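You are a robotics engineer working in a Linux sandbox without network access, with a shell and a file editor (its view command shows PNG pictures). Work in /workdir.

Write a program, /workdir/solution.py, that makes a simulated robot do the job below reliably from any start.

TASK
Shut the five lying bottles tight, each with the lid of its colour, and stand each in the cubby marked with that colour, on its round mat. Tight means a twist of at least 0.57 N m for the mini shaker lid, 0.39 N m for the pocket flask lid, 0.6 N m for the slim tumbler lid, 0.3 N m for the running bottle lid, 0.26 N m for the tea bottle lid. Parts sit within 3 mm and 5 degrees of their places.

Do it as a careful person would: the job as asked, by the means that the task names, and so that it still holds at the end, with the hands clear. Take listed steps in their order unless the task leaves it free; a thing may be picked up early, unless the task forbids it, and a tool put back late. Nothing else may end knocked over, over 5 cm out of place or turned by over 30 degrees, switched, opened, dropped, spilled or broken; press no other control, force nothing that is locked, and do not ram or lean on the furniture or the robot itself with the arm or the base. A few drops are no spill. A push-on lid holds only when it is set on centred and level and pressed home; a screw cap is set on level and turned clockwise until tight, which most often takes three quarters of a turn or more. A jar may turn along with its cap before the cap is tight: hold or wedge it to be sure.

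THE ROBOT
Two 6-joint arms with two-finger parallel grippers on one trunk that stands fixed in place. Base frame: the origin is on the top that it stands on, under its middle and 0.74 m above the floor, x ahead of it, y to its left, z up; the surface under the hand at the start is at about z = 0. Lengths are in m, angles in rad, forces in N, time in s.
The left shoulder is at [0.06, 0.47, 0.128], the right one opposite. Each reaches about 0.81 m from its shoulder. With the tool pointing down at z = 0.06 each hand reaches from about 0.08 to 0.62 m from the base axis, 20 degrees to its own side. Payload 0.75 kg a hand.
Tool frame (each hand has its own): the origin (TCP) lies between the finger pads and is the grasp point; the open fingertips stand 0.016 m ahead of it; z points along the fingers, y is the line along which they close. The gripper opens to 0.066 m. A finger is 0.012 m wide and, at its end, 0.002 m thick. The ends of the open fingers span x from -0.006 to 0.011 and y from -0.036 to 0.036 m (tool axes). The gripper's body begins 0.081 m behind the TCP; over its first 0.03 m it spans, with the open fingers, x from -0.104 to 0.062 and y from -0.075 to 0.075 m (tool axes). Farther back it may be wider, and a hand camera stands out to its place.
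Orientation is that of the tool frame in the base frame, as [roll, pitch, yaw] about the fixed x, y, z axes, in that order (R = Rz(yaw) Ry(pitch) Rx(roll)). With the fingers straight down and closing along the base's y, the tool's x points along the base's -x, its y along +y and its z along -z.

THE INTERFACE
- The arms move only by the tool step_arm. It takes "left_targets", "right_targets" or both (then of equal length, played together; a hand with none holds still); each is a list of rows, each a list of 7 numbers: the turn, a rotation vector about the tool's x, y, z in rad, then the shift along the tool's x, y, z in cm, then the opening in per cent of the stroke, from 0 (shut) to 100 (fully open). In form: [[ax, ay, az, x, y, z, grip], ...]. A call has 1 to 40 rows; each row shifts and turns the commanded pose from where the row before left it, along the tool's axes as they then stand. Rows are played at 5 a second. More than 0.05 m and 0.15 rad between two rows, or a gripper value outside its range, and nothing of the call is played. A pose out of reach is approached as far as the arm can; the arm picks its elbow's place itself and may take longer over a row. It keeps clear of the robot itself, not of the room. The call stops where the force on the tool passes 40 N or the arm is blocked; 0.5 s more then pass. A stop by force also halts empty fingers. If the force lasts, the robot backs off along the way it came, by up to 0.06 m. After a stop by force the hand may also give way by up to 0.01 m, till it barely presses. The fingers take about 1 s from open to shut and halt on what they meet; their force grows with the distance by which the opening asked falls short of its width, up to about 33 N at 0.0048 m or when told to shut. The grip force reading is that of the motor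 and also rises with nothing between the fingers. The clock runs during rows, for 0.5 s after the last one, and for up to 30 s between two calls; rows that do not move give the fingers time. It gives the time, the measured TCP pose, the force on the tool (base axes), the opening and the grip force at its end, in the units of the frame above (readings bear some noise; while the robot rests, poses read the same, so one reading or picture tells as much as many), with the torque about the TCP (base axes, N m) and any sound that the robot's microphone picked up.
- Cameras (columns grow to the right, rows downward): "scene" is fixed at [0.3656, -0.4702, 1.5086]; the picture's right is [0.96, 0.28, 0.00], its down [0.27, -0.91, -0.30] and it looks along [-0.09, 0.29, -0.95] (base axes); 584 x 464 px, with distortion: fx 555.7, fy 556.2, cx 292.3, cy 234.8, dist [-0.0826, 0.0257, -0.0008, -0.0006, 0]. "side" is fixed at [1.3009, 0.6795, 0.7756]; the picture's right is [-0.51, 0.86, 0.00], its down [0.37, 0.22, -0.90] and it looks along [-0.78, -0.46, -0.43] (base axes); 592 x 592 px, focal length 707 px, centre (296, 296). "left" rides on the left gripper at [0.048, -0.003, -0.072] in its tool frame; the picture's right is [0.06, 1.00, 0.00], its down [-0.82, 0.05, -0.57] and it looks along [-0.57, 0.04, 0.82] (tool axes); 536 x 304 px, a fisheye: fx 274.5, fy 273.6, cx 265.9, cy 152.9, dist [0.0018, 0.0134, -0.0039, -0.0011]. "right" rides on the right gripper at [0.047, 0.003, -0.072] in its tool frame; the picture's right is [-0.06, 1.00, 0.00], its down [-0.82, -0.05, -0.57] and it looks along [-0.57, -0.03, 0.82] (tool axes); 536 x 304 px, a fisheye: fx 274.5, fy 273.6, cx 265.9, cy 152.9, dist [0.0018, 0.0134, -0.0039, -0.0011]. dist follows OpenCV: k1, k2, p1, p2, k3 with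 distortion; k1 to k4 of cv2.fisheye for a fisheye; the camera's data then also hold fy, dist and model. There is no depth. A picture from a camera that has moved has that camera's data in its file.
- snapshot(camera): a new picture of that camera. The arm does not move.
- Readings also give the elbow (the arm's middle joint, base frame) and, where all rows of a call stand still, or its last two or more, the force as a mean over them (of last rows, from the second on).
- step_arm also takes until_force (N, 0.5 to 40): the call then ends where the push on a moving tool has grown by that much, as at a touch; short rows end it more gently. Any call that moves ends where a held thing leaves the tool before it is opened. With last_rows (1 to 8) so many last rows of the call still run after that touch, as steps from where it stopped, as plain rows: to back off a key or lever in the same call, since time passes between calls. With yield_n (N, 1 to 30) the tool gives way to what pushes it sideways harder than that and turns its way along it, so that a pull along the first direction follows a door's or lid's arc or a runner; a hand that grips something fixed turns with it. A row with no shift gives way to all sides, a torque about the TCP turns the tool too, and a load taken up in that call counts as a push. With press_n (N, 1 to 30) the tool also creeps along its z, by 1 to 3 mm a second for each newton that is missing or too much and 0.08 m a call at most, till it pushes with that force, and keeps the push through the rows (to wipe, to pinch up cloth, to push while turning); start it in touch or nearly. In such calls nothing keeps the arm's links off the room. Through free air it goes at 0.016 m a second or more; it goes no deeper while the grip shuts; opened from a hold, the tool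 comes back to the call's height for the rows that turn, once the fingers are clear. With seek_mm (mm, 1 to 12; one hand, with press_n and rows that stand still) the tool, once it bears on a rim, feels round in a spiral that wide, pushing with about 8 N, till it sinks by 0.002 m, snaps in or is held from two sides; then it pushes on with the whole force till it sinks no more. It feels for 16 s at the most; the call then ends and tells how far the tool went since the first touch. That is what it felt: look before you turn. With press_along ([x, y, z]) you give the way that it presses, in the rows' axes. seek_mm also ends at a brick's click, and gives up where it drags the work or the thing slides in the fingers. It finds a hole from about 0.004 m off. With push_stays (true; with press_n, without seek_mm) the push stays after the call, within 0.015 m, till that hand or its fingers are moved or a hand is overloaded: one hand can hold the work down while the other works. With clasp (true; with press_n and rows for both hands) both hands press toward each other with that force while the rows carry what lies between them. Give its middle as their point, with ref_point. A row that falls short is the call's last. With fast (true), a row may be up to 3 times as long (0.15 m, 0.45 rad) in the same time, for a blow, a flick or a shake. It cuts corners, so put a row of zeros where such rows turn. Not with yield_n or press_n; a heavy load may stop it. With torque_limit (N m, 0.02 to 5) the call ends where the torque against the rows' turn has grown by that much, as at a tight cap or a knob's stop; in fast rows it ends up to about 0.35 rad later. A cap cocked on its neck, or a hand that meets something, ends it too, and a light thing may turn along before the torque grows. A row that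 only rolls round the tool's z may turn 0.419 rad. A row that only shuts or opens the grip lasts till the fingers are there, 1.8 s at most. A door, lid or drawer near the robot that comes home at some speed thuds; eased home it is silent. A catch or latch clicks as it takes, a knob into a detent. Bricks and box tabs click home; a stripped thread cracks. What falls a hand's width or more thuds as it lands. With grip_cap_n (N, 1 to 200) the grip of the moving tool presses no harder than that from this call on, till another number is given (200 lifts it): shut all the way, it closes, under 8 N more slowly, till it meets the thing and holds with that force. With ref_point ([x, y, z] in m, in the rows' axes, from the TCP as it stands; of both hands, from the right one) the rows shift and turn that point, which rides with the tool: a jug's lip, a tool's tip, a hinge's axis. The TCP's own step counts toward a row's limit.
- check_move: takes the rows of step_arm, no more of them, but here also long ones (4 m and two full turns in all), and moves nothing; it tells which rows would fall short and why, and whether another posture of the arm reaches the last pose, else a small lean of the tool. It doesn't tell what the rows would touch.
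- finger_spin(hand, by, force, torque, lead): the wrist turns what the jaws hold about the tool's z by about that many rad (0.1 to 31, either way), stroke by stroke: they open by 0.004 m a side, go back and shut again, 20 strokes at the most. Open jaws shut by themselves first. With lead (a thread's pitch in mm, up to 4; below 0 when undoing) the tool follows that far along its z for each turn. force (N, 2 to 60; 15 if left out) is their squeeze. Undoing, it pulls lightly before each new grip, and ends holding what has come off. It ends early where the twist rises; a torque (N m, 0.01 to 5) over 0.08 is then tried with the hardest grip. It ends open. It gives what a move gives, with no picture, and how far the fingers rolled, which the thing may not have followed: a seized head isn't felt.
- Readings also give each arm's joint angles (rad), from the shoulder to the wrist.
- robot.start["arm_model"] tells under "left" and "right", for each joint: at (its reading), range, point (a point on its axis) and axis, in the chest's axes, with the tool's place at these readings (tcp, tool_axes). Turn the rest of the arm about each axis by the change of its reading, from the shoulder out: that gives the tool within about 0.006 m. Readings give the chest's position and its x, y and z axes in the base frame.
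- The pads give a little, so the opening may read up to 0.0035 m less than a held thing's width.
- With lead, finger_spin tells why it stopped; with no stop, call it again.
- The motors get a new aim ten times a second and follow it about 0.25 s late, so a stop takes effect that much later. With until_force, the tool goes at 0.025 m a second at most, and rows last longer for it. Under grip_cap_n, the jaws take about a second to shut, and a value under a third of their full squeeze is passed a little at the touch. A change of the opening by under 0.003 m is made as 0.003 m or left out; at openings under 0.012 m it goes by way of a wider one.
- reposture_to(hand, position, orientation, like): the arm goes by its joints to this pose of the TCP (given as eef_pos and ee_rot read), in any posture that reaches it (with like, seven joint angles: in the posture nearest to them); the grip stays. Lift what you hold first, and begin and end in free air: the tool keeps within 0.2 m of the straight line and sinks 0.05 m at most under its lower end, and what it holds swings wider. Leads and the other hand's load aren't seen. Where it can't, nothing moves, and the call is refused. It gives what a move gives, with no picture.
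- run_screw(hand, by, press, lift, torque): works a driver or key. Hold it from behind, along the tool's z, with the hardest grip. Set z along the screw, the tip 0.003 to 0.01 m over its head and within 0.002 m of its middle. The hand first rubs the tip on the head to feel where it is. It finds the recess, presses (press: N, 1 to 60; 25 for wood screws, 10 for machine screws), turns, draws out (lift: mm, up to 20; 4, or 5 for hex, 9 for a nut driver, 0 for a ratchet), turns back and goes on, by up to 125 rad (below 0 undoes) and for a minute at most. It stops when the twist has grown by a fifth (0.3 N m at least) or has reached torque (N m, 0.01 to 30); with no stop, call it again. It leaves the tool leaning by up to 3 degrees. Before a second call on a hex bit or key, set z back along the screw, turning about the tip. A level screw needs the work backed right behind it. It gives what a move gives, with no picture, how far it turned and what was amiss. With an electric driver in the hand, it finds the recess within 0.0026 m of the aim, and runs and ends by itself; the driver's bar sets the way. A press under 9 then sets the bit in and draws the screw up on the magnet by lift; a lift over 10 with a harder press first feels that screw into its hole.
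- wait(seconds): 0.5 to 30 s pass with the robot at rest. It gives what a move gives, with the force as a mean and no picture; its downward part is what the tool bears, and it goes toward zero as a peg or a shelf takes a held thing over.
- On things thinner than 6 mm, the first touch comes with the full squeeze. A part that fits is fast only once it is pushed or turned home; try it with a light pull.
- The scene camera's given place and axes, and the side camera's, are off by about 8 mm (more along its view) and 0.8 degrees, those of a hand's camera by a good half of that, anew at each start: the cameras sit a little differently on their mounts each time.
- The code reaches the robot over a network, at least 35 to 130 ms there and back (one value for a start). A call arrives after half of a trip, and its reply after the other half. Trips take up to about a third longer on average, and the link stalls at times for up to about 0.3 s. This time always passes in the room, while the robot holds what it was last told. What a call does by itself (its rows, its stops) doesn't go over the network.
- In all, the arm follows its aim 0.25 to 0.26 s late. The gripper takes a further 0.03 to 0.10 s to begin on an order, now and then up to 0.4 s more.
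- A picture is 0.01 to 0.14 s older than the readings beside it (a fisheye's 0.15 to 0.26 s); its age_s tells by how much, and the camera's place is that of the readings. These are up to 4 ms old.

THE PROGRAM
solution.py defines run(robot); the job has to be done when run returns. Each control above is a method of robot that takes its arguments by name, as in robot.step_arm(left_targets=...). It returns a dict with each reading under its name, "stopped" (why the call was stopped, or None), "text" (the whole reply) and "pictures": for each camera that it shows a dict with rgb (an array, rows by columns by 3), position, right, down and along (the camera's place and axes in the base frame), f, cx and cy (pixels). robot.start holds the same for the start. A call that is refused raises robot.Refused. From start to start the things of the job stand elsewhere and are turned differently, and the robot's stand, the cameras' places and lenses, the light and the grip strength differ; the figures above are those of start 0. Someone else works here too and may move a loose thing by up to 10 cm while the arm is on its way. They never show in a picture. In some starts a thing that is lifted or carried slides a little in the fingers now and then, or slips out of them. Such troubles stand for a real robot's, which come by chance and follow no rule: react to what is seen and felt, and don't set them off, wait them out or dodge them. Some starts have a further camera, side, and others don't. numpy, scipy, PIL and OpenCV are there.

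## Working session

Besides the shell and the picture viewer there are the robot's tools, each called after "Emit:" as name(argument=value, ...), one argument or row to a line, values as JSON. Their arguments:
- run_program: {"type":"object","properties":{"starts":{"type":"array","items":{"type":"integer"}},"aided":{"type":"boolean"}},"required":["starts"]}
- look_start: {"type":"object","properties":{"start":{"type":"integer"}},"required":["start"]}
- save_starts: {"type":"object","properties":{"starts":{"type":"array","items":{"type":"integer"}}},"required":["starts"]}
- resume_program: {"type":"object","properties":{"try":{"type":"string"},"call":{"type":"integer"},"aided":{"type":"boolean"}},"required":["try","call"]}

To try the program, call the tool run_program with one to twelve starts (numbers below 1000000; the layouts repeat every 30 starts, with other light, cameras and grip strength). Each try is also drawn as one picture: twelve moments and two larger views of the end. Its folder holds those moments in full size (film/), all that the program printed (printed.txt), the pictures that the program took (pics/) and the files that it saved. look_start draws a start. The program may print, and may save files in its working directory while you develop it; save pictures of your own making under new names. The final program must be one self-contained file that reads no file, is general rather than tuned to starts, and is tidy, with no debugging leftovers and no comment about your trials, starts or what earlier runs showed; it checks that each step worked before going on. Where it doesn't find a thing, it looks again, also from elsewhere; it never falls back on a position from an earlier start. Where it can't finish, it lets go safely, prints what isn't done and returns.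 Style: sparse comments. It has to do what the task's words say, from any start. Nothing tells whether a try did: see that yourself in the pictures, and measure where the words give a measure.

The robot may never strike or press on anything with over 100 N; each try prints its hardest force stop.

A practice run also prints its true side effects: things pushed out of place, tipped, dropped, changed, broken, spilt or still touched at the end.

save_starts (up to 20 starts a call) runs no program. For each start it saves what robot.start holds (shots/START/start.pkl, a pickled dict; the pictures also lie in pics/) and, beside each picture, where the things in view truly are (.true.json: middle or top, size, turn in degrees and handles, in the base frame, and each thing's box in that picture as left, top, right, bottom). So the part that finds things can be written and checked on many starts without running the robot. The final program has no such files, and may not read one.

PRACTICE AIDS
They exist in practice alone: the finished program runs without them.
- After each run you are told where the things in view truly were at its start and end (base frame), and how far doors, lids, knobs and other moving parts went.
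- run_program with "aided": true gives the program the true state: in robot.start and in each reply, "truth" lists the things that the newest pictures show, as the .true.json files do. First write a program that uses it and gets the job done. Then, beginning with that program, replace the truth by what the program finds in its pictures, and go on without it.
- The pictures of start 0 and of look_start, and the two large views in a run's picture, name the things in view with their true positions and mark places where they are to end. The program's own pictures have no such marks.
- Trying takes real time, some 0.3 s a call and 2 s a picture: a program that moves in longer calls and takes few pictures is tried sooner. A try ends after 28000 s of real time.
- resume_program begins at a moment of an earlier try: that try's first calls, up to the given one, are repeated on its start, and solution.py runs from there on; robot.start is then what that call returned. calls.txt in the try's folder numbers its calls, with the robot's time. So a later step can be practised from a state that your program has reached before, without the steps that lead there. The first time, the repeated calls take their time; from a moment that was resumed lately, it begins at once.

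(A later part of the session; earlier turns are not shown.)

```bash
cd /workdir; cat src/30_world.py; cat dev/wrap.py; cat dev/g.sh; cat dev/f1.py
```

```text
# ---------------------------------------------------------------- estimate of the scene

def about(point):
    """Maps a twist about the base origin to the same twist about point."""
    M = np.eye(6)
    M[3:, :3] = np.cross(point, np.eye(3))
    return M


class Belief:
    """Mean and covariance of all that is estimated."""

    def __init__(self):
        self.x, self.P = np.zeros(0), np.zeros((0, 0))

    def add(self, sigma):
        slots = len(self.x) + np.arange(len(sigma))
        self.x, self.P = np.pad(self.x, (0, len(sigma))), np.pad(self.P, (0, len(sigma)))
        self.loosen(slots, sigma)
        return slots

    def copy(self):
        return self.x.copy(), self.P.copy()

    def restore(self, copy):
        self.x, self.P = (a.copy() for a in copy)

    def loosen(self, slots, sigma, keep=1.0):
        keep = np.broadcast_to(keep, len(slots))
        self.x[slots] *= keep
        self.P[slots] *= keep[:, None]
        self.P[:, slots] *= keep
        self.P[slots, slots] += np.square(sigma)

    def learn(self, J, miss, sigma, gate=np.inf):
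        """Takes in a measurement, unless it lies more than gate deviations off."""
        trust = np.linalg.inv(J @ self.P @ J.T + np.eye(len(J)) * np.square(sigma))
        if miss @ trust @ miss < gate ** 2:
            gain = self.P @ J.T @ trust
            self.x, self.P = self.x + gain @ miss, self.P - gain @ J @ self.P


class Frame:
    """An uncertain pose, fixed in the room or riding on a parent; sigma lists three turns, then three shifts."""

    def __init__(self, belief, T, sigma, parent=None, shape=None):
        self.belief, self.slots, self.shape = belief, belief.add(np.zeros(6)), shape
        self.put(T, sigma, parent)

    def put(self, T, sigma, parent=None, pivot=None):
        self.rest, self.parent, self.pivot = T, parent, T[:3, 3] if pivot is None else pivot
        self.belief.loosen(self.slots, sigma, 0.0)

    def loosen(self, sigma):
        self.belief.loosen(self.slots, sigma)

    @property
    def local(self):
        x = self.belief.x[self.slots]
        return pose(rotation(x[:3]), self.pivot + x[3:]) @ shift(-self.pivot) @ self.rest

    @property
    def T(self):
        return self.parent.T @ self.local if self.parent else self.local

    def motion(self):
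        """The twist of this frame for a change of each estimated number."""
        J = self.parent.motion() if self.parent else np.zeros((6, len(self.belief.x)))
        base = self.parent.T if self.parent else np.eye(4)
        pivot = apply(base, self.pivot + self.belief.x[self.slots[3:]])
        J[:, self.slots] += about(-pivot) @ np.kron(np.eye(2), base[:3, :3])
        return J


def drift(frame, other, point):
    """How a point of a frame moves against another frame for a change of each estimated number."""
    return (about(point) @ (frame.motion() - other.motion()))[3:]


class Linkage:
    """Where an arm truly is: its readings plus fixed offsets, the play of the gears and a rest that wanders."""
    OFFSET = np.array([0.6, 1, 1, 1.5, 2, 3]) * DEG
    WANDER = np.array([0.12, 0.12, 0.15, 0.15, 0.2, 0.2]) * DEG
    PLAY = np.array([0.17, 0, 0, 0, 0, 0]) * DEG
    PLAY_SIGMA = np.array([0.15, 0.1, 0.1, 0.15, 0.15, 0.2]) * DEG

    def __init__(self, belief, side, reading):
        self.belief, self.side = belief, side
        self.offset, self.wander, self.play = (belief.add(s) for s in (self.OFFSET, self.WANDER, self.PLAY_SIGMA))
        belief.x[self.play] = self.PLAY
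        self.read, self.flank = read_joints(reading, side), np.zeros(6)

    def advance(self, postures):
        for q in postures:
            step = q - self.read
            self.flank = np.clip(self.flank + step / (0.3 * DEG), -1, 1)
            keep = np.exp(-np.abs(step) / 0.15 - np.abs(step[:5]).sum() / 0.6)
            self.belief.loosen(self.wander, self.WANDER * np.sqrt(1 - keep ** 2), keep)
            self.read = q

    @property
    def error(self):
        x = self.belief.x
        return x[self.offset] + x[self.wander] - self.flank * x[self.play]

    @property
    def q(self):
        return self.read + self.error

    @property
    def T(self):
        return forward(self.side, self.q)

    def motion(self):
        J, screws = np.zeros((6, len(self.belief.x))), joint_screws(self.side, self.q)
        J[:, self.offset] = J[:, self.wander] = screws
        J[:, self.play] = -screws * self.flank
        return J


def unhidden(eye, points, scenery, tint=None):
    """Which points nothing hides from eye; given a tint, also with nothing of that tint behind them."""
    free, distance = np.ones(len(points), bool), np.linalg.norm(points - eye, axis=1)
    for T, shape in scenery:
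        sight = apply(inverse(T), eye), unit(points - eye) @ T[:3, :3]
        free &= (shape.depth(*sight) > distance - 0.002) & np.logical_not(shape.blends(*sight, tint))
    return free


class Sighting:
    """The colour borders of one thing as measured in one picture."""
    MISFIT = np.array([0.15 * DEG] * 3 + [0.00025] * 3)

    def __init__(self, view, camera, thing, scenery, reach=None):
        belief, Tc, To = thing.belief, camera.T, thing.T
        M, centre = inverse(Tc) @ To, apply(To, thing.shape.middle)
        self.J = about(centre) @ (thing.motion() - camera.motion())
        racks = [(inverse(other.T) @ Tc, other.shape) for other in scenery if other.shape.tint == 'wood']
        scenery = [(other.T, other.shape) for other in scenery if other is not thing]
        parts = []
        for tint, points, normals in thing.shape.outline(inverse(M)[:3, 3], view.f):
            seen = view.inside(view.project(apply(M, points)))
            if seen.any():
                seen[seen] = unhidden(Tc[:3, 3], apply(To, points[seen]), scenery, tint)
            if seen.any():
                points = apply(M, points[seen])
                shady = sum(np.isfinite(rack.depth(T[:3, 3], unit(points) @ T[:3, :3].T)) for T, rack in racks)
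                parts.append((points, normals[seen] @ M[:3, :3].T, tint, shady))
        self.count = sum(len(part[0]) for part in parts)
        if self.count < 6:
            self.count = self.support = self.against = 0
            return
        points, normals = (np.vstack([part[k] for part in parts]) for k in (0, 1))
        zoom = view.f / np.linalg.norm(points, axis=1, keepdims=True)
        pull = normals @ Tc[:3, :3].T * zoom
        self.A = np.c_[np.cross(apply(Tc, points) - centre, pull), pull]
        self.noise = np.hypot(0.5, 0.0003 * np.median(zoom))
        self.least = 8 * np.sqrt(0.5 * self.noise)
        spread = np.sqrt(np.einsum('ij,jk,ik->i', self.A, self.J @ belief.P @ self.J.T, self.A).max())
        self.reach = float(np.clip(3 * spread + 2 if reach is None else reach, self.least, 45))
        rim, telling = 0, np.ones(self.count)
        if isinstance(thing.shape, Solid):
            rim = 0.3 * np.median(zoom) * thing.shape.radius * (self.reach < 2.5 * self.least)
            if thing.shape.height > 0.1:
                telling = 1.0 * (np.abs(unit(points) @ M[:3, 2]) < 0.87)  # seen end on, a side mirrors the room
        self.miss, self.sure = map(np.concatenate, zip(*[view.edges(*part, self.reach, rim) for part in parts]))
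        inner, outer = view.across(points, normals, [-3, 5 * self.noise])[0].swapaxes(0, 1)
        tint = parts[-1][2]
        if tint == 'cream':
            telling = telling * (inner.max(-1) < 0.98 * view.glare)  # overexposed, it looks like the table
        wrong = np.maximum(telling * likeness(inner, 'grey'), likeness(outer, tint) * (len(parts) == 1))
        self.support = self.sure @ (np.abs(self.miss) < 2.4 * self.noise)
        self.against = wrong @ (self.sure < 0.3) + (telling * self.sure) @ (np.abs(self.miss) > 3.5 * self.noise)
        self.pixels = view.project(points)

    @property
    def doubtful(self):
        return self.against > 4 + 0.4 * self.support or self.support < 0.35 * self.count - 8

    @property
    def refuted(self):
        return self.against > max(15, 2 * self.support, 0.4 * self.count)

    def information(self, change, scale):
        scale = max(scale, 1.5 * self.noise)
        weight = self.sure / (1 + ((self.miss - self.A @ (self.J @ change)) / scale) ** 2) / (scale / 1.5) ** 2
        A = np.c_[self.A, self.miss]
        swell = weight @ A  # all borders may be seen too far out or in together
        N = A.T @ (weight[:, None] * A) - np.outer(swell, swell) / (weight.sum() + self.noise ** -2)
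        N = np.linalg.solve(np.eye(6) + N[:6, :6] * self.MISFIT ** 2, N[:6])
        return self.J.T @ N[:, :6] @ self.J, self.J.T @ N[:, 6]


def fit(view, camera, things, scenery=()):
    """Moves the belief till the things' outlines match the picture; gives the sightings."""
    belief = camera.belief
    prior, P = belief.x.copy(), belief.P
    sightings = {t: s for t in things for s in [Sighting(view, camera, t, scenery)] if s.count}
    settled = 0
    while sightings and settled < 2:
        settled += all(s.reach < 1.1 * s.least for s in sightings.values())
        change = np.zeros(len(prior))
        for share in (0.5, 0.25, 0.15):
            H, g = map(sum, zip(*[s.information(change, share * s.reach) for s in sightings.values()]))
            P = np.linalg.solve(np.eye(len(prior)) + belief.P @ H, belief.P)
            change = prior + P @ (g + H @ (belief.x - prior)) - belief.x
        belief.x = belief.x + change
        sightings = {t: s for t, old in sightings.items()
                     for s in [Sighting(view, camera, t, scenery, 0.6 * old.reach)] if s.count}
    belief.P = (P + P.T) / 2
    return sightings


"""dev harness: logs, overlays, errors against the truth, saved states"""
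import core, pickle, time, builtins, traceback
from core import *
from base import Log
from aid import truth_frame,diff
np.set_printoptions(precision=2,suppress=True,linewidth=200)
G={}
def note(*a): builtins.print(G['r'].n,*a,file=G['f'],flush=True)
def say(*a):
    note(*a)
    if a[0] in ('Setback:',) or str(a[0]).startswith('Not'): builtins.print(G['r'].n,*[str(x)[:150] for x in a])
    if a[0]=='Setback:': note(traceback.format_exc(limit=-4))
core.print=say
def short(t): return t.shape.tint[:2]+('L' if t.shape is t.model.lid else 'S' if t.shape is t.model.shut else '') if hasattr(t,'model') else 'rack'
_snap=World.snapshot
def snap(w,name):
    res=w.robot.snapshot(camera=name); w.views[name]=View(res['pictures'][name],w.views[name].white); G['truth']={t['name']:t for t in res.get('truth',[])}
World.snapshot=snap
_study=World.study
def study(w,name):
    T0=w.cameras[name].T; S=_study(w,name); out=[]
    for t,x in S.items():
        if x.support+x.against<8: continue
        e=''; tr=G.get('truth',{}).get(getattr(t,'name',0))
        if tr and t.found:
            sh,T=truth_frame(tr)
            if 'lid' in t.name: T=shift([*tr['centre'][:2],tr['foot_top_z'][0]])
            e='(%.0f,%.0f,%.0f'%tuple((t.T-T)[:3,3]*1000)+('|%.0fd)'%(angle_between(t.T[:3,2],T[:3,2])/DEG) if angle_between(t.T[:3,2],T[:3,2])>1.5*DEG else ')')
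        out.append('%s%s:%d/%d%s'%(short(t),'*'*bool(t.parent),x.support,x.against,e))
    note('look',name,'d%.1f'%(apart(T0,w.cameras[name].T)[0]*1000),' '.join(out),' '.join('MISS '+short(t) for t in w.wanted if not t.found))
    if S: np.save('dbg_%03d.npy'%w.robot.n,np.vstack([np.c_[x.pixels,np.where(x.sure<.3,0,1+(np.abs(x.miss)>1))] for x in S.values()]))
    return S
World.study=study
def save(job):
    r=job.world.robot; job.world.robot=None; pickle.dump(job,open('w_%03d.pkl'%r.n,'wb')); job.world.robot=r
def trace(cls,name,keep=False):
    f=getattr(cls,name)
    def g(s,*a,**k):
        note('>',name,*[getattr(x,'side',None) or short(x) for x in a if isinstance(x,(Arm,Thing))])
        if keep: save(s)
        return f(s,*a,**k)
    g.__name__=name; setattr(cls,name,g)
for n in ('pick','stand','close_on','release','put_aside','let_go','survey','seat','put_on_mat','carry_in','free_hand','put_down_here','lower'): trace(Job,n)
for n in ('next_step','set_on','screw'): trace(Job,n,True)
_glide=Arm.glide
def glide(a,T,*x,**k):
    _glide(a,T,*x,**k); note('  glide',a.side[0],diff(T,a.T).round(1),'q3 %.2f'%a.q[2])
Arm.glide=glide
_next=Job.next_step
def next_step(j):
    step,plan=_next(j); say('STEP',step.__name__,short(plan[0]),plan[1][0],j.world.reading['clock'],'nudge'*bool(j.world.nudge)); return step,plan
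Job.next_step=next_step
_roll=Arm.roll
def roll(a,angle,step,lead=0.,**k):
    h=a.heading; s=_roll(a,angle,step,lead,**k); o=a.world.arms[OTHER[a.side]]
    if step<.3: note('  roll %.2f of %.2f'%(h-a.heading,angle),k,'STOP'*bool(s),'tw %.2f hw %.1f'%(a.twist,o.width*1000),'turned %.1f'%(o.load.turned if o.load else 0),a.world.reading.get('sound') or '')
    return s
Arm.roll=roll
_call=Arm.call
def call(a,*x,**k):
    r=_call(a,*x,**k)
    if r.get('sound') or r['stopped'] and 'torque_limit' not in k: note('  event',r.get('sound'),r['stopped'])
    if 'seek_mm' in k: note('  seek')
    return r
Arm.call=call
_off=Job.off_mat
def off(j,b):
    d=_off(j,b); note('  off',short(b),'held'*bool(b.parent),(d[:2]*1000).round(1)); return d
Job.off_mat=off
_cs=World.check_slip
def cs(w,name,t):
    r,L=t.rest,t.local; _cs(w,name,t)
    if t.rest is not r: note('  slip',short(t),(np.array(apart(inverse(L),inverse(t.local)))*[1000,1/DEG]).round(1))
World.check_slip=cs
def start(robot):
    G['r']=Log(robot); G['f']=open('debug.txt','w'); G['t']=time.time(); return G['r']
def resume(robot,run,n):
    r=start(robot); r.n=n; job=pickle.load(open('/workdir/runs/%s/w_%03d.pkl'%(run,n),'rb')); job.world.robot=r
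    for t in job.world.wanted:
        m=MODELS[t.model.tint]; t.shape=m.lid if t.shape is t.model.lid else m.shut if t.shape is t.model.shut else m.bottle; t.model=m
    return job
def steps(job,count=99):
    while count and not all(b.shelved for b in job.bottles.values()):
        step,plan=job.next_step(); step(*plan); count-=1
def full(robot,patience=3):
    import events
    r=start(robot); events.install('events.pkl'); Job.PATIENCE=patience
    try: core.run(r)
    except Exception: note(traceback.format_exc()); builtins.print('CRASH',traceback.format_exc(limit=-2)[-500:])
    builtins.print('end',G['r'].n,G['r'].last['clock'],'real %.0f'%(time.time()-G['t']))
def faults(table):
    """dev only: opens the fingers in mid-carry. table: start -> (kind, which, row)"""
    import os
    s=int(os.getcwd().split('start')[-1])
    if s not in table: return
    kind,which,row=table[s]; count=[0]; travel=Arm.travel; call=Arm.call; last=[None]
    def tr(a,T,*x,**k):
        t=a.load
        if t and t.rest is not last[0] and ('L' if t.is_lid else 'S' if t.capped else 'B')==kind and G.get('fresh'):
            G['fresh']=False; count[0]+=1
            if count[0]==which: G['drop']=row
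        return travel(a,T,*x,**k)
    def cl(a,control,*x,**k):
        rows=k.get(a.side+'_targets')
        if G.get('drop') is not None and rows and len(rows)>5:
            r=min(G.pop('drop'),len(rows)-4); say('Not: injected drop of',short(a.load),'row',r,'of',len(rows))
            for q in rows[r:r+3]: q[6]=100
        return call(a,control,*x,**k)
    pick=Job.pick
    def pk(*a,**k): pick(*a,**k); G['fresh']=True
    Arm.travel,Arm.call,Job.pick=tr,cl,pk
#!/bin/bash
# g.sh RUN from to [width]
awk -v a=$2 -v b=$3 '($1 ~ /^[0-9]+$/ && $1>=a && $1<=b)' /workdir/runs/$1/debug.txt | cut -c1-${4:-170}
from base import *
import sys
np.set_printoptions(precision=3,suppress=True,linewidth=200)
run,side,a,b=sys.argv[1:5]
for n,k,kw,r in readlog('/workdir/runs/'+run):
    if int(a)<=n<=int(b) and k=='step_arm' and side+'_targets' in kw:
        print(n,len(kw[side+'_targets']),np.array(r[side+'_eef_pos'])*1000,'F',r[side+'_contact_force'],'w %.1f'%(r[side+'_width']*1000),'q',joints(r,side),'el',np.array(r[side+'_elbow'])*1000,(r['stopped'] or '')[:30],r.get('sound') or '')
```

```bash
cd /workdir; cat src/50_scene.py; ls runs | grep 034
```

```text
# ---------------------------------------------------------------- finding and following things

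UPRIGHT, LYING, OVERTURNED = 0, np.pi / 2, np.pi  # how far the axis of a resting thing leans
CIRCLE = level(np.arange(12) * np.pi / 6)


def resting(shape, lean, x, y, yaw, floor=0.0):
    """Poses of a thing at rest with its middle over x, y; its top points toward yaw when it lies."""
    height = shape.radius if lean == LYING else shape.height / 2
    return placed(x, y, floor + height, yaw) @ turn(1, lean) @ shift(-shape.middle)


class Thing(Frame):
    def __init__(self, belief, model, shape, lean):
        super().__init__(belief, resting(shape, lean, 0, 0, 0), np.zeros(6), shape=shape)
        self.model = model
        self.facing = self.moves = self.setbacks = self.turned = 0
        self.found = self.tight = self.shelved = False

    @property
    def is_lid(self):
        return self.shape is self.model.lid

    @property
    def capped(self):
        return self.shape is self.model.shut

    @property
    def name(self):
        return self.model.name + ' lid' * self.is_lid

    @property
    def two_faced(self):
        """Whether the outline hardly tells the foot from the top."""
        return self.capped or self.model.steel and not self.is_lid

    @property
    def middle(self):
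        return apply(self.T, self.shape.middle)

    @property
    def lean(self):
        return (UPRIGHT, LYING, OVERTURNED)[int(round(angle_between(self.T[:3, 2], Z) / LYING))]

    def rest_at(self, T, sigma):
        self.put(T, [0, 0, 0.1 * (abs(T[2, 2]) < 0.5), sigma, sigma, 0], pivot=apply(T, self.shape.middle))
        self.found = True

    def slipped(self, grip, allowed=0.005):
        distance, angle = apart(inverse(self.local), grip)
        return distance > allowed or angle > 17 * allowed

    def slips(self):
        """Poses in the hand to which it may have slid or swung."""
        T, down = self.local, unit(-self.parent.T[2, :3] * [1, 0, 1])
        slides = [shift(slide * down) @ T for slide in np.arange(0, 0.045, 0.007)]
        return slides + [turn(1, swing) @ T for swing in (-0.45, -0.28, -0.12, 0.12, 0.28, 0.45)]

    def slip_to(self, T, askew):
        self.put(T, [askew, max(askew, 2.5 * DEG), askew, 0.003, 0.0003, 0.003], self.parent, np.zeros(3))

    def unsettle(self, by=0.008):
        """Allows for a shift between the fingers, or for a push along the table."""
        if self.parent:
            self.loosen(by * np.array([1, 12, 1, 0.75, 0.06, 0.75]))
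        else:
            self.loosen(by * np.array([0, 0, 12 * (self.lean == LYING), 1, 1, 0]))


class World:
    TABLE = np.arange(0.1, 0.54, 0.006), np.arange(-0.7, 0.7, 0.006)

    def __init__(self, robot):
        self.robot, self.reading, self.belief = robot, robot.start, Belief()
        self.arms = {side: Arm(self, side) for side in SIDE}
        self.bottles = {tint: Thing(self.belief, m, m.bottle, LYING) for tint, m in MODELS.items()}
        self.lids = {tint: Thing(self.belief, m, m.lid, UPRIGHT) for tint, m in MODELS.items()}
        self.rack = Frame(self.belief, np.eye(4), np.zeros(6), shape=Rack([]))
        self.nudge = 0.0  # how far the fingers may push low things aside
        self.cameras, self.views = {}, {name: View(picture) for name, picture in robot.start['pictures'].items()}
        for name, view in self.views.items():
            if name in SIDE:
                tool, mount = self.arms[name].tool, inverse(read_pose(self.reading, name)) @ view.stated
                self.cameras[name] = Frame(self.belief, mount, [0.3 * DEG] * 3 + [0.005] * 3, tool)
                fit(view, self.cameras[name], [tool])
            else:
                pivot = Frame(self.belief, shift(0.35 * X), [0.5 * DEG] * 3 + [0.02, 0.02, 0.012])
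                self.cameras[name] = Frame(self.belief, inverse(pivot.T) @ view.stated, np.zeros(6), pivot)

    @property
    def wanted(self):
        return [*self.bottles.values(), *(lid for tint, lid in self.lids.items() if not self.bottles[tint].capped)]

    @property
    def things(self):
        return [thing for thing in self.wanted if thing.found]

    @property
    def scenery(self):
        return [self.rack, *self.things, *(Balls(*arm.spheres()) for arm in self.arms.values())]

    def space(self, side, ignore=(), width=OPEN, load=None, other_arm=False):
        things = [(t.T, t.shape, Space.SLACK + self.nudge * (t.middle[2] < 0.04)) for t in self.things if t not in ignore]
        return Space(side, width, self.rack, things, other_arm and self.arms[OTHER[side]].spheres(), load)

    def floor(self, points):
        """The height of the table or the cubbies' floor under points."""
        return self.rack.shape.floor(apply(inverse(self.rack.T), points))

    def borne(self, thing):
        return angle_between(thing.T[:3, 2], Z) < 8 * DEG and thing.T[2, 3] < self.floor(thing.middle) + 0.004

    def come_to_rest(self, thing, sigma):
        """Takes a thing that has left the fingers to rest right under where it was held."""
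        tool, lean, axis = thing.parent, thing.lean, thing.T[:3, 2]
        spot = thing.T[:3, 3] if lean == UPRIGHT else thing.middle
        yaw = bearing(thing.T[:3, 2 if lean == LYING else 0])
        thing.rest_at(resting(thing.shape, lean, *spot[:2], yaw, self.floor(spot)), 0.1)
        rocking = 0.08 * angle_between(axis, thing.T[:3, 2])
        self.belief.learn(drift(thing, tool, spot)[:2], np.zeros(2), sigma + rocking)

    def centre(self, frame, thing, height, axes):
        """Takes in that a frame sits on a thing's axis, as far as these of its own axes go."""
        point, across = apply(thing.T, Z * height), frame.T[:3, axes].T
        thing.loosen([0.2 * DEG, 0.5 * DEG, 0.2 * DEG, 0.0005, 0.0002, 0.0005])
        self.belief.learn(across @ drift(thing, frame, point), across @ (frame.T[:3, 3] - point), 0.0008)

    def snapshot(self, name):
        picture = self.robot.snapshot(camera=name)['pictures'][name]
        self.views[name] = View(picture, self.views[name].white)

    def colours(self, name, points):
        """What the newest picture shows at these points; black outside it."""
        view = self.views[name]
        px = view.project(apply(inverse(self.cameras[name].T), points.reshape(-1, 3)))
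        inside = view.inside(px)
        px = np.where(inside[:, None], px, 0).round().astype(int)
        return (view.image[px[:, 1], px[:, 0]] * inside[:, None]).reshape(points.shape)

    def find_rack(self, name):
        """Looks for the top board with its five tags, and reads their order."""
        along, across = grid([0.008, 0.027], np.linspace(-0.028, 0.028, 3))
        tags = np.array([np.c_[along, across + k * Rack.PITCH, along * 0 + Rack.TOP] for k in range(-2, 3)])
        along, across = grid([-0.048, -0.008], np.linspace(-0.318, 0.318, 16))
        board = np.c_[along, across, along * 0 + Rack.TOP]
        x, y, yaw = grid(np.arange(0.08, 0.36, 0.007), np.arange(-0.2, 0.2, 0.008), np.arange(-12, 13, 3) * DEG)
        poses = placed(x, y, 0, yaw)
        colours = self.colours(name, apply(poses, board))
        wooden = (likeness(colours, 'wood') - likeness(colours, 'grey')).mean(1)
        likely = np.argsort(-wooden)[:3000]
        colours = self.colours(name, apply(poses[likely], tags.reshape(-1, 3)))
        tinted = np.array([likeness(colours, tint).reshape(-1, 5, 6).mean(2) for tint in MODELS])
        orders = np.array(list(itertools.permutations(range(5))))
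        match = tinted[orders, :, range(5)].mean(1) + wooden[likely]
        order, best = np.unravel_index(match.argmax(), match.shape)
        if (tinted[orders[order], best, range(5)] > 0.4).sum() < 2:
            return False
        self.rack.shape = Rack([list(MODELS)[k] for k in orders[order]])
        self.rack.put(poses[likely[best]], [0, 0, 2 * DEG, 0.1, 0.1, 0])
        self.align(name, self.rack, self.rack.T[:3, 3])
        fit(self.views[name], self.cameras[name], [self.rack])
        self.rack.loosen([0, 0, 0.3 * DEG, 0.005, 0.005, 0])
        return True

    def sight_line(self, name, thing):
        """Two directions across the line of sight to a thing, and how it moves along them with the belief."""
        camera, middle = self.cameras[name], apply(thing.T, thing.shape.middle)
        across = np.linalg.svd([middle - camera.T[:3, 3]])[2][1:]
        return across, across @ drift(thing, camera, middle)

    def align(self, name, thing, point):
        """Takes in that the middle of a thing shows roughly where point does."""
        across, J = self.sight_line(name, thing)
        self.belief.learn(J, across @ (point - apply(thing.T, thing.shape.middle)), 0.004, 4)

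    def guesses(self, name, thing, lean, least=0.3):
        """Resting poses in which the thing would cover patches of its colour, the likeliest first."""
        shape, eye = thing.shape, self.cameras[name].T[:3, 3]
        scenery = [(t.T, t.shape) for t in [self.rack, *self.things] if t is not thing]

        def cover(poses, filling):
            points = apply(poses, filling)
            colours = self.colours(name, points)
            tinted = (likeness(colours, shape.tint) + 2 * likeness(colours, shape.tint, True)) / 3
            tinted[tinted > 0] *= unhidden(eye, points[tinted > 0], scenery, shape.tint)
            return (tinted - likeness(colours, 'grey') / 2).mean(1)

        spots = grid(*self.TABLE, [2 * Rack.FLOOR]).T
        free = self.rack.shape.distance(apply(inverse(self.rack.T), spots)) > 0.01
        free &= (self.floor(spots) == 0) | (thing.capped and lean == UPRIGHT)
        free &= (np.linalg.norm(spots - thing.middle * [1, 1, 0], axis=1) < 0.15) | (not thing.found)
        x, y, floor = *spots[free, :2].T, self.floor(spots[free])
        if not len(x):
            return
        patch = cover(placed(*apply(resting(shape, lean, x, y, 0, floor), shape.middle).T), 0.017 * CIRCLE)
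        likely = np.argsort(-patch)[:300]
        k, yaw = grid(likely[patch[likely] > 0.1], np.arange(0, np.pi, 7.5 * DEG) if lean == LYING else [0.0])
        x, y, floor = (a[k.astype(int)] for a in (x, y, floor))
        poses = resting(shape, lean, x, y, yaw, floor)
        centring = shift(shape.middle - Z * shape.painted.mean()) if lean == LYING else np.eye(4)
        scores = cover(poses @ centring, shape.filling())
        for _ in range(2):
            if not len(scores) or scores.max() < least:
                return
            best = scores.argmax()
            scores[np.hypot(x - x[best], y - y[best]) < 0.03 + shape.height / 2] = 0
            yield poses[best] @ centring

    def neck_shows(self, name, bottle, T):
        """How much the picture shows a neck where pose T has it: bare steel is striped, a lid leaves a groove."""
        model, eye = bottle.model, self.cameras[name].T[:3, 3]
        if bottle.capped:
            heights, radius = model.seat + np.array([-0.012, -0.003, 0.006]), model.bottle.radius - 0.002
        else:
            heights, radius = bottle.shape.height - np.array([0.003, 0.006, 0.009]), model.neck
        h, a = grid(heights, bearing(apply(inverse(T), eye)) + np.linspace(-1, 1, 9))
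        points = apply(T, radius * level(a) + Z * h[:, None])
        colours = self.colours(name, points).reshape(3, 9, 3)
        scenery = [(other.T, other.shape) for other in self.scenery if other is not bottle]
        if colours.max(-1).min() == 0 or not unhidden(eye, points, scenery).all():
            return np.nan
        if bottle.capped:
            return np.median(np.abs(np.diff(np.log(colours + 0.03), 2, 0)).max(-1)) / 4
        return np.abs(np.diff(colours.max(-1), 2).mean(0)).mean()

    def outline_shows(self, name, bottle, T):
        seen = self.trial(name, bottle, partial(self.set_at, name, bottle, T))[0]
        return (seen.support - seen.against - seen.count / 2) / 300 if seen else np.nan

    def check_facing(self, name, bottle):
        """Takes a lying bottle to point the other way once the pictures so far speak for that."""
        T, shows = bottle.shape.end_for_end(bottle.T), self.neck_shows if bottle.two_faced else self.outline_shows
        bottle.facing += np.nan_to_num(shows(name, bottle, bottle.T) - shows(name, bottle, T))
        if bottle.facing < 0:
            bottle.facing = -bottle.facing
            self.set_at(name, bottle, T)
            fit(self.views[name], self.cameras[name], [bottle], self.scenery)

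    def set_at(self, name, thing, T):
        thing.rest_at(T, 0.1)
        self.align(name, thing, thing.middle)

    def trial(self, name, thing, place):
        """How a thing fits the picture once place() has set it, where, and how far turned; nothing changes."""
        saved, state, axis = self.belief.copy(), dict(vars(thing)), thing.T[:3, 2]
        place()
        seen = fit(self.views[name], self.cameras[name], [thing], self.scenery).get(thing)
        result = seen, thing.local, angle_between(axis, thing.T[:3, 2])
        self.belief.restore(saved)
        vars(thing).update(state)
        return result

    def check_slip(self, name, thing):
        """Takes a held thing to have slid or swung if the picture fits that clearly better."""
        def merit(seen, _, turned):
            return 1.5 * seen.support - seen.against - seen.count / 2 - 20 * turned if seen else 0

        def slipped(T):
            return self.trial(name, thing, partial(thing.slip_to, T, askew))

        for askew in (0.3 * DEG, 4 * DEG):  # it is askew only where something has pushed it
            kept = self.trial(name, thing, lambda: None)
            if askew < DEG or kept[0] and kept[0].against > 4 + 0.5 * kept[0].support:
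                best = max(map(slipped, thing.slips()), key=lambda result: merit(*result))
                if merit(*slipped(best[1])) > 10 + 1.1 * max(0, merit(*kept)):
                    thing.slip_to(best[1], askew)

    def find(self, name, thing, least=0):
        """Sets a thing where the newest picture shows it best, if that scores more than least."""
        options, scores = [thing.unsettle] * thing.found, []
        for lean in (UPRIGHT, LYING):
            for T in self.guesses(name, thing, lean):
                ways = sorted([T, thing.shape.end_for_end(T)], key=lambda way: -way[:3, 2] @ thing.T[:3, 2])
                for T in [T] if lean == UPRIGHT else ways[:1] if thing.two_faced and not thing.capped else ways:
                    options.append(partial(self.set_at, name, thing, T))
        for seen, _, turned in (self.trial(name, thing, place) for place in options):
            good = seen and seen.support > max(24 if name in SIDE else 10, 0.3 * seen.count, 2 * seen.against)
            scores.append((seen.support - seen.against) * (1 if turned < 1 else 0.9 if turned > 2 else 0.6) if good else 0)
        if max(scores, default=0) <= least:
            return False
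        options[int(np.argmax(scores))]()
        thing.facing = 0.05
        return True

    def match(self, name, known):
        """Fits things to the newest picture together, or else one by one, leaving out those that disagree."""
        before, picture = self.belief.copy(), (self.views[name], self.cameras[name])
        seen = fit(*picture, known, self.scenery)
        if any(sighting.doubtful for thing, sighting in seen.items() if thing is not self.rack):
            self.belief.restore(before)
            for thing in sorted(seen, key=lambda thing: -seen[thing].count):
                before = self.belief.copy()
                seen.update(fit(*picture, [thing], self.scenery))
                if seen[thing].doubtful:
                    self.belief.restore(before)
        return seen

    def study(self, name):
        """Corrects the belief by the newest picture, and searches it for what is not where it was."""
        view, camera = self.views[name], self.cameras[name]
        loose = [t for t in self.things if not t.parent and not t.shelved]
        known = [self.rack, *(t for t in self.things if not t.shelved)] if name in SIDE else loose
        for thing in sorted(loose, key=lambda t: angle_between(t.middle - camera.T[:3, 3], camera.T[:3, 2])):
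            J = self.sight_line(name, thing)[1]
            if name not in SIDE:
                thing.unsettle(0.003)
            elif np.trace(J @ self.belief.P @ J.T) > 0.011 ** 2:
                for T in itertools.islice(self.guesses(name, thing, thing.lean, 0.65), 1):
                    self.align(name, thing, apply(T, thing.shape.middle))
            elif thing.lean == UPRIGHT and not thing.is_lid:
                thing.unsettle(0.0005)
        load = name in SIDE and self.arms[name].load
        if load and not self.borne(load):
            self.check_slip(name, load)
        seen = self.match(name, known)
        doubtful = [t for t in loose if t in seen and seen[t].doubtful]
        for thing in self.wanted:
            old = seen[thing] if thing in doubtful else None
            if old or not thing.found:
                least = 1.5 * max(0, old.support - old.against) + 5 if old else 0
                if self.find(name, thing, least) or old and old.support > old.against + 10:
                    seen.update(fit(view, camera, [thing], self.scenery))
                elif old and old.refuted:
                    thing.found = False
        for thing in self.things:
            if thing in seen and not thing.parent:
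                if thing.lean == LYING and not thing.is_lid and (name in SIDE or thing.facing < 0.1):
                    self.check_facing(name, thing)
                if name not in SIDE:
                    thing.unsettle(0.003)
        return seen

    def look(self, name):
        self.snapshot(name)
        return self.study(name)
034_start60002
034_start60011
034_start60012
034_start60013
034_start60014
034_start60016
034_start60018
034_start60019
034_start60023
034_start60025
034_start60028
034_start60029
```

```bash
cd /workdir/dev; sh g.sh 034_start60002 140 260 150 | grep -v '^[0-9]* look scene' | head -170
```

```text
141   glide r [-0.2 -0.8 -7.2 -0.4  0.2 -0. ] q3 0.85
142   glide r [ 3.3 -1.2 -0.7 -0.9 -0.1 -0.4] q3 0.83
143   glide r [ 3.4 -1.2 -0.6 -0.8 -0.1 -0.5] q3 0.83
144   glide r [ 3.3  0.1  2.1  0.9 -0.1 -0.5] q3 0.84
145   glide r [ 3.1  0.3  2.4  0.9 -0.  -0.6] q3 0.84
145 > seat right
146 look right d0.6 rack:29/0 orS*:102/0(7,-1,1) 
147   glide r [-3.1 -1.   6.5  0.7 -0.2  0.7] q3 0.81
148   glide r [-2.9  1.4  3.  -0.1 -0.2  0.5] q3 0.79
149   glide r [-2.9  1.7  2.3  0.1 -0.2  0.5] q3 0.79
150   glide r [-4.8  0.9 -3.6 -0.   0.3  0.5] q3 0.82
151   glide r [-1.4 -0.2 -1.7 -0.1  0.2  0.1] q3 0.81
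151 > lower right
152   glide r [-1.   0.8  3.3  0.1  0.1  0. ] q3 0.81
152   off orS held [-1.3  0.3]
153   glide r [ 1.1 -0.2 -3.4  0.2 -0.   0. ] q3 0.80
154   glide r [ 0.6 -0.3  1.3  0.2  0.  -0.2] q3 0.80
155 look right d0.7 rack:29/0 orS*:109/0(6,-0,0) 
156   glide r [-0.7  0.   3.4 -0.1 -0.2 -0. ] q3 0.80
157   glide r [-0.2  0.6  0.1  0.1 -0.2  0. ] q3 0.80
157 > lower right
158   glide r [ 0.8  0.6  3.3  0.5 -0.2  0. ] q3 0.81
158   off orS held [1.4 0.7]
159   glide r [ 0.1 -0.6 -4.4 -0.6  0.3 -0. ] q3 0.80
160   glide r [ 0.3 -0.1 -1.  -0.2  0.1 -0. ] q3 0.79
161 look right d0.6 rack:37/0 orS*:109/0(7,-0,-0) 
162   glide r [ 1.   0.5  1.3  0.1 -0.1 -0.2] q3 0.80
163   glide r [ 0.3 -0.1 -0.5 -0.  -0.  -0.3] q3 0.81
163 > lower right
164   glide r [-0.2 -0.5  2.8  0.2  0.  -0.1] q3 0.82
164   off orS held [-0.2 -1.5]
164 > release right
166 look right d0.6 rack:40/0 orS:103/0(7,-0,0) 
166   off orS  [-1.  -1.1]
166 > close_on right orS
167   glide r [ 4.3  2.1 -0.1  0.3  0.1 -0.8] q3 0.86
168   event None stopped in row 2 (right hand): the force on the tool passed its limit at 40 N (the readings are from after the stop); the commanded p
168 Setback: the right arm was stopped: stopped in row 2 (right hand): the force on the tool passed its limit at 40 N (the readings are from after the
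168 Traceback (most recent call last):
168 > let_go
168 > free_hand left
169   glide l [ 0.  -0.7 -3.3 -0.2  0.4  0.1] q3 1.71
169 > free_hand right
170   glide r [-0.8 -0.7  4.4  0.3 -0.5  0.1] q3 0.76
172 > survey
175 look left d1.0 rack:9/0 bl:39/0(4,0,-0) gr:96/0(2,-1,-1) crL:29/1(6,1,0) 
177 look left d0.6 bl:63/0(4,-0,-0) gr:62/0(3,-1,-1) piL:27/0(6,-0,0) blL:48/0(7,-1,-0) crL:26/0(6,-0,0) grL:27/0(6,-1,0) 
179 look left d0.3 rack:157/0 pi:39/1(9,-0,-0) bl:43/0(4,1,-0) cr:35/3(8,-2,0|4d) gr:17/1(2,-0,-1) orS:9/0(7,-0,0) blL:55/0(6,0,-0) crL:8/1(5,0,0) 
182 look right d1.3 rack:8/0 pi:75/0(9,-1,-0) cr:35/0(7,-1,0) blL:59/0(6,-0,-0) 
184 look right d0.4 pi:65/0(8,-1,-0) cr:44/0(7,-1,0) piL:27/0(5,1,0) blL:43/0(6,0,-0) crL:22/0(5,0,0) grL:28/0(6,0,0) 
186 look right d1.1 rack:172/0 pi:25/0(9,-2,-0) bl:28/4(4,1,-0) cr:62/0(8,-1,0) gr:27/0(2,0,-1) crL:30/1(5,0,0) 
187 > next_step
188 STEP shelve orS l 340.1 
191 look left d1.5 rack:92/1 pi:16/0(12,-3,-0|3d) cr:32/0(7,-1,0) orS:21/0(6,-0,0) crL:18/3(4,-1,0) 
192   glide l [ 0.7  0.  -0.4  0.  -0.   0.2] q3 1.06
194 look left d0.8 rack:56/0 orS:51/4(6,-1,0) 
194   off orS  [-0.6 -2.3]
196 look left d0.5 rack:36/1 orS:78/2(6,-0,0) 
198 look left d0.4 rack:30/0 orS:112/1(6,-0,0) 
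198 > close_on left orS
199   glide l [ 0.2 -0.7 -1.5 -0.1  0.  -0.1] q3 0.84
200   glide l [ 0.1 -0.2 -0.6 -0.1  0.  -0.2] q3 0.84
202   glide l [-0.9  1.  -2.4  0.5  0.3  0. ] q3 0.84
202 > put_on_mat left
202 > seat left
203 look left d0.4 rack:35/2 orS*:114/0(6,0,-1) 
204   glide l [-1.2 -0.5  0.6  0.1 -0.4 -0.1] q3 0.84
204 > lower left
205   glide l [-0.8 -0.2  2.  -0.2 -0.   0.1] q3 0.86
205   off orS held [-0.8 -0.5]
205 > release left
207 look left d0.2 rack:32/1 orS:114/3(5,-1,0) 
207   off orS  [-3.1 -0.8]
207 > close_on left orS
208   glide l [ 3.9 -0.1 -1.7 -0.2 -0.1  0.9] q3 0.87
209   glide l [ 2.8  0.  -0.6 -0.2 -0.1  0.5] q3 0.87
210   glide l [ 2.5 -0.  -0.3 -0.2 -0.1  0.4] q3 0.87
211   glide l [ 2.3  0.4 -0.6  0.2 -0.2  0.4] q3 0.87
212   glide l [ 1.5  0.3  0.1  0.1 -0.   0.3] q3 0.87
214   glide l [ 0.   2.1 -6.3  1.   0.3 -0.1] q3 0.87
215   glide l [ 2.7  2.1 -2.1  0.8  0.   0.1] q3 0.85
216   glide l [ 3.1  0.4 -1.5  0.1  0.   0.4] q3 0.86
217   glide l [ 3.3  0.2 -1.6  0.1 -0.1  0.5] q3 0.86
218   glide l [ 3.4  0.3 -1.6  0.1 -0.1  0.5] q3 0.86
218 > seat left
219 look left d0.4 rack:24/3 orS*:110/1(8,-1,-1) 
220   glide l [-7.9 -1.3 12.7 -1.1 -0.2 -0.8] q3 0.80
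221   glide l [-7.4 -3.7  1.7 -0.3  0.3 -0.9] q3 0.79
222   glide l [-2.  -1.2  1.9 -0.1 -0.3 -0.6] q3 0.78
223   glide l [ 0.6 -1.4  0.7 -0.2 -0.3  0.1] q3 0.79
224   glide l [-0.4  0.4 -2.8  0.4  0.3  0.3] q3 0.81
224 > lower left
225   glide l [0.2 0.5 2.5 0.1 0.3 0.1] q3 0.81
225   off orS held [1.  1.1]
225 > release left
227 look left d0.3 rack:31/1 orS:108/5(6,-1,0) 
227   off orS  [-1.4  1.2]
227 > close_on left orS
228   glide l [ 4.4 -2.1 -1.8 -0.5 -0.3  1.2] q3 0.88
229   glide l [ 4.3 -1.6 -2.  -0.4 -0.4  1.1] q3 0.88
230   glide l [ 4.3 -0.7 -2.2 -0.2 -0.6  0.9] q3 0.88
231   glide l [ 4.2 -0.4 -2.3 -0.2 -0.6  0.8] q3 0.88
232   glide l [ 4.  -0.  -2.3 -0.1 -0.6  0.7] q3 0.88
234   glide l [-0.7  0.5 -7.9  0.2  0.2 -0.6] q3 0.87
235   event None stopped in row 4 (left hand): the force on the tool passed its limit at 47 N (the readings are from after the stop); the commanded po
235 Setback: the left arm was stopped: stopped in row 4 (left hand): the force on the tool passed its limit at 47 N (the readings are from after the s
235 Traceback (most recent call last):
235 > let_go
235 > free_hand right
236   glide r [ 0.7  1.5 -3.8  0.2  0.7 -0. ] q3 1.72
236 > free_hand left
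237 > release left
239   glide l [-5.6  0.6  1.2  0.2 -0.1 -1.2] q3 0.73
241 > survey
244 look left d1.0 rack:19/0 bl:76/0(3,0,-0) gr:92/0(2,-0,-1) blL:12/0(5,1,-0) crL:20/0(4,1,0) 
246 look left d0.2 bl:35/1(4,0,-0) cr:24/0(7,-0,0) gr:57/0(2,-1,-1) piL:28/0(4,1,0) blL:36/0(6,0,-0) crL:26/2(5,0,0) grL:28/0(5,0,0) 
248 look left d0.7 rack:139/0 pi:46/1(8,0,-0) cr:40/2(7,-0,0) orS:9/1(5,-1,0) blL:18/0(5,0,-0) crL:27/1(5,0,0) 
251 look right d0.4 rack:11/0 pi:72/0(8,-1,-0) cr:54/0(7,-1,0) blL:52/0(6,0,-0) crL:10/0(5,0,0) 
253 look right d1.2 pi:68/0(8,-1,-0) bl:21/0(4,0,-0) cr:55/0(7,-1,0) piL:25/0(4,1,0) blL:53/2(6,0,-0) crL:20/0(5,-0,0) grL:26/0(5,0,0) 
255 look right d1.1 rack:162/0 bl:43/1(4,0,-0) cr:63/0(7,-1,0) gr:46/0(2,-0,-1) orS:10/0(6,-1,0) blL:51/0(6,0,-0) crL:11/0(5,-0,0) 
256 > next_step
257 STEP shut cr r 444.9 
257 > pick left crL
259 look left d0.5 bl:8/0(4,1,-0) piL:10/0(5,1,0) crL:51/5(5,-0,0) grL:31/0(6,0,0) 
260   glide l [ 1.2 -0.   1.6 -0.1  0.   0.2] q3 1.36
```

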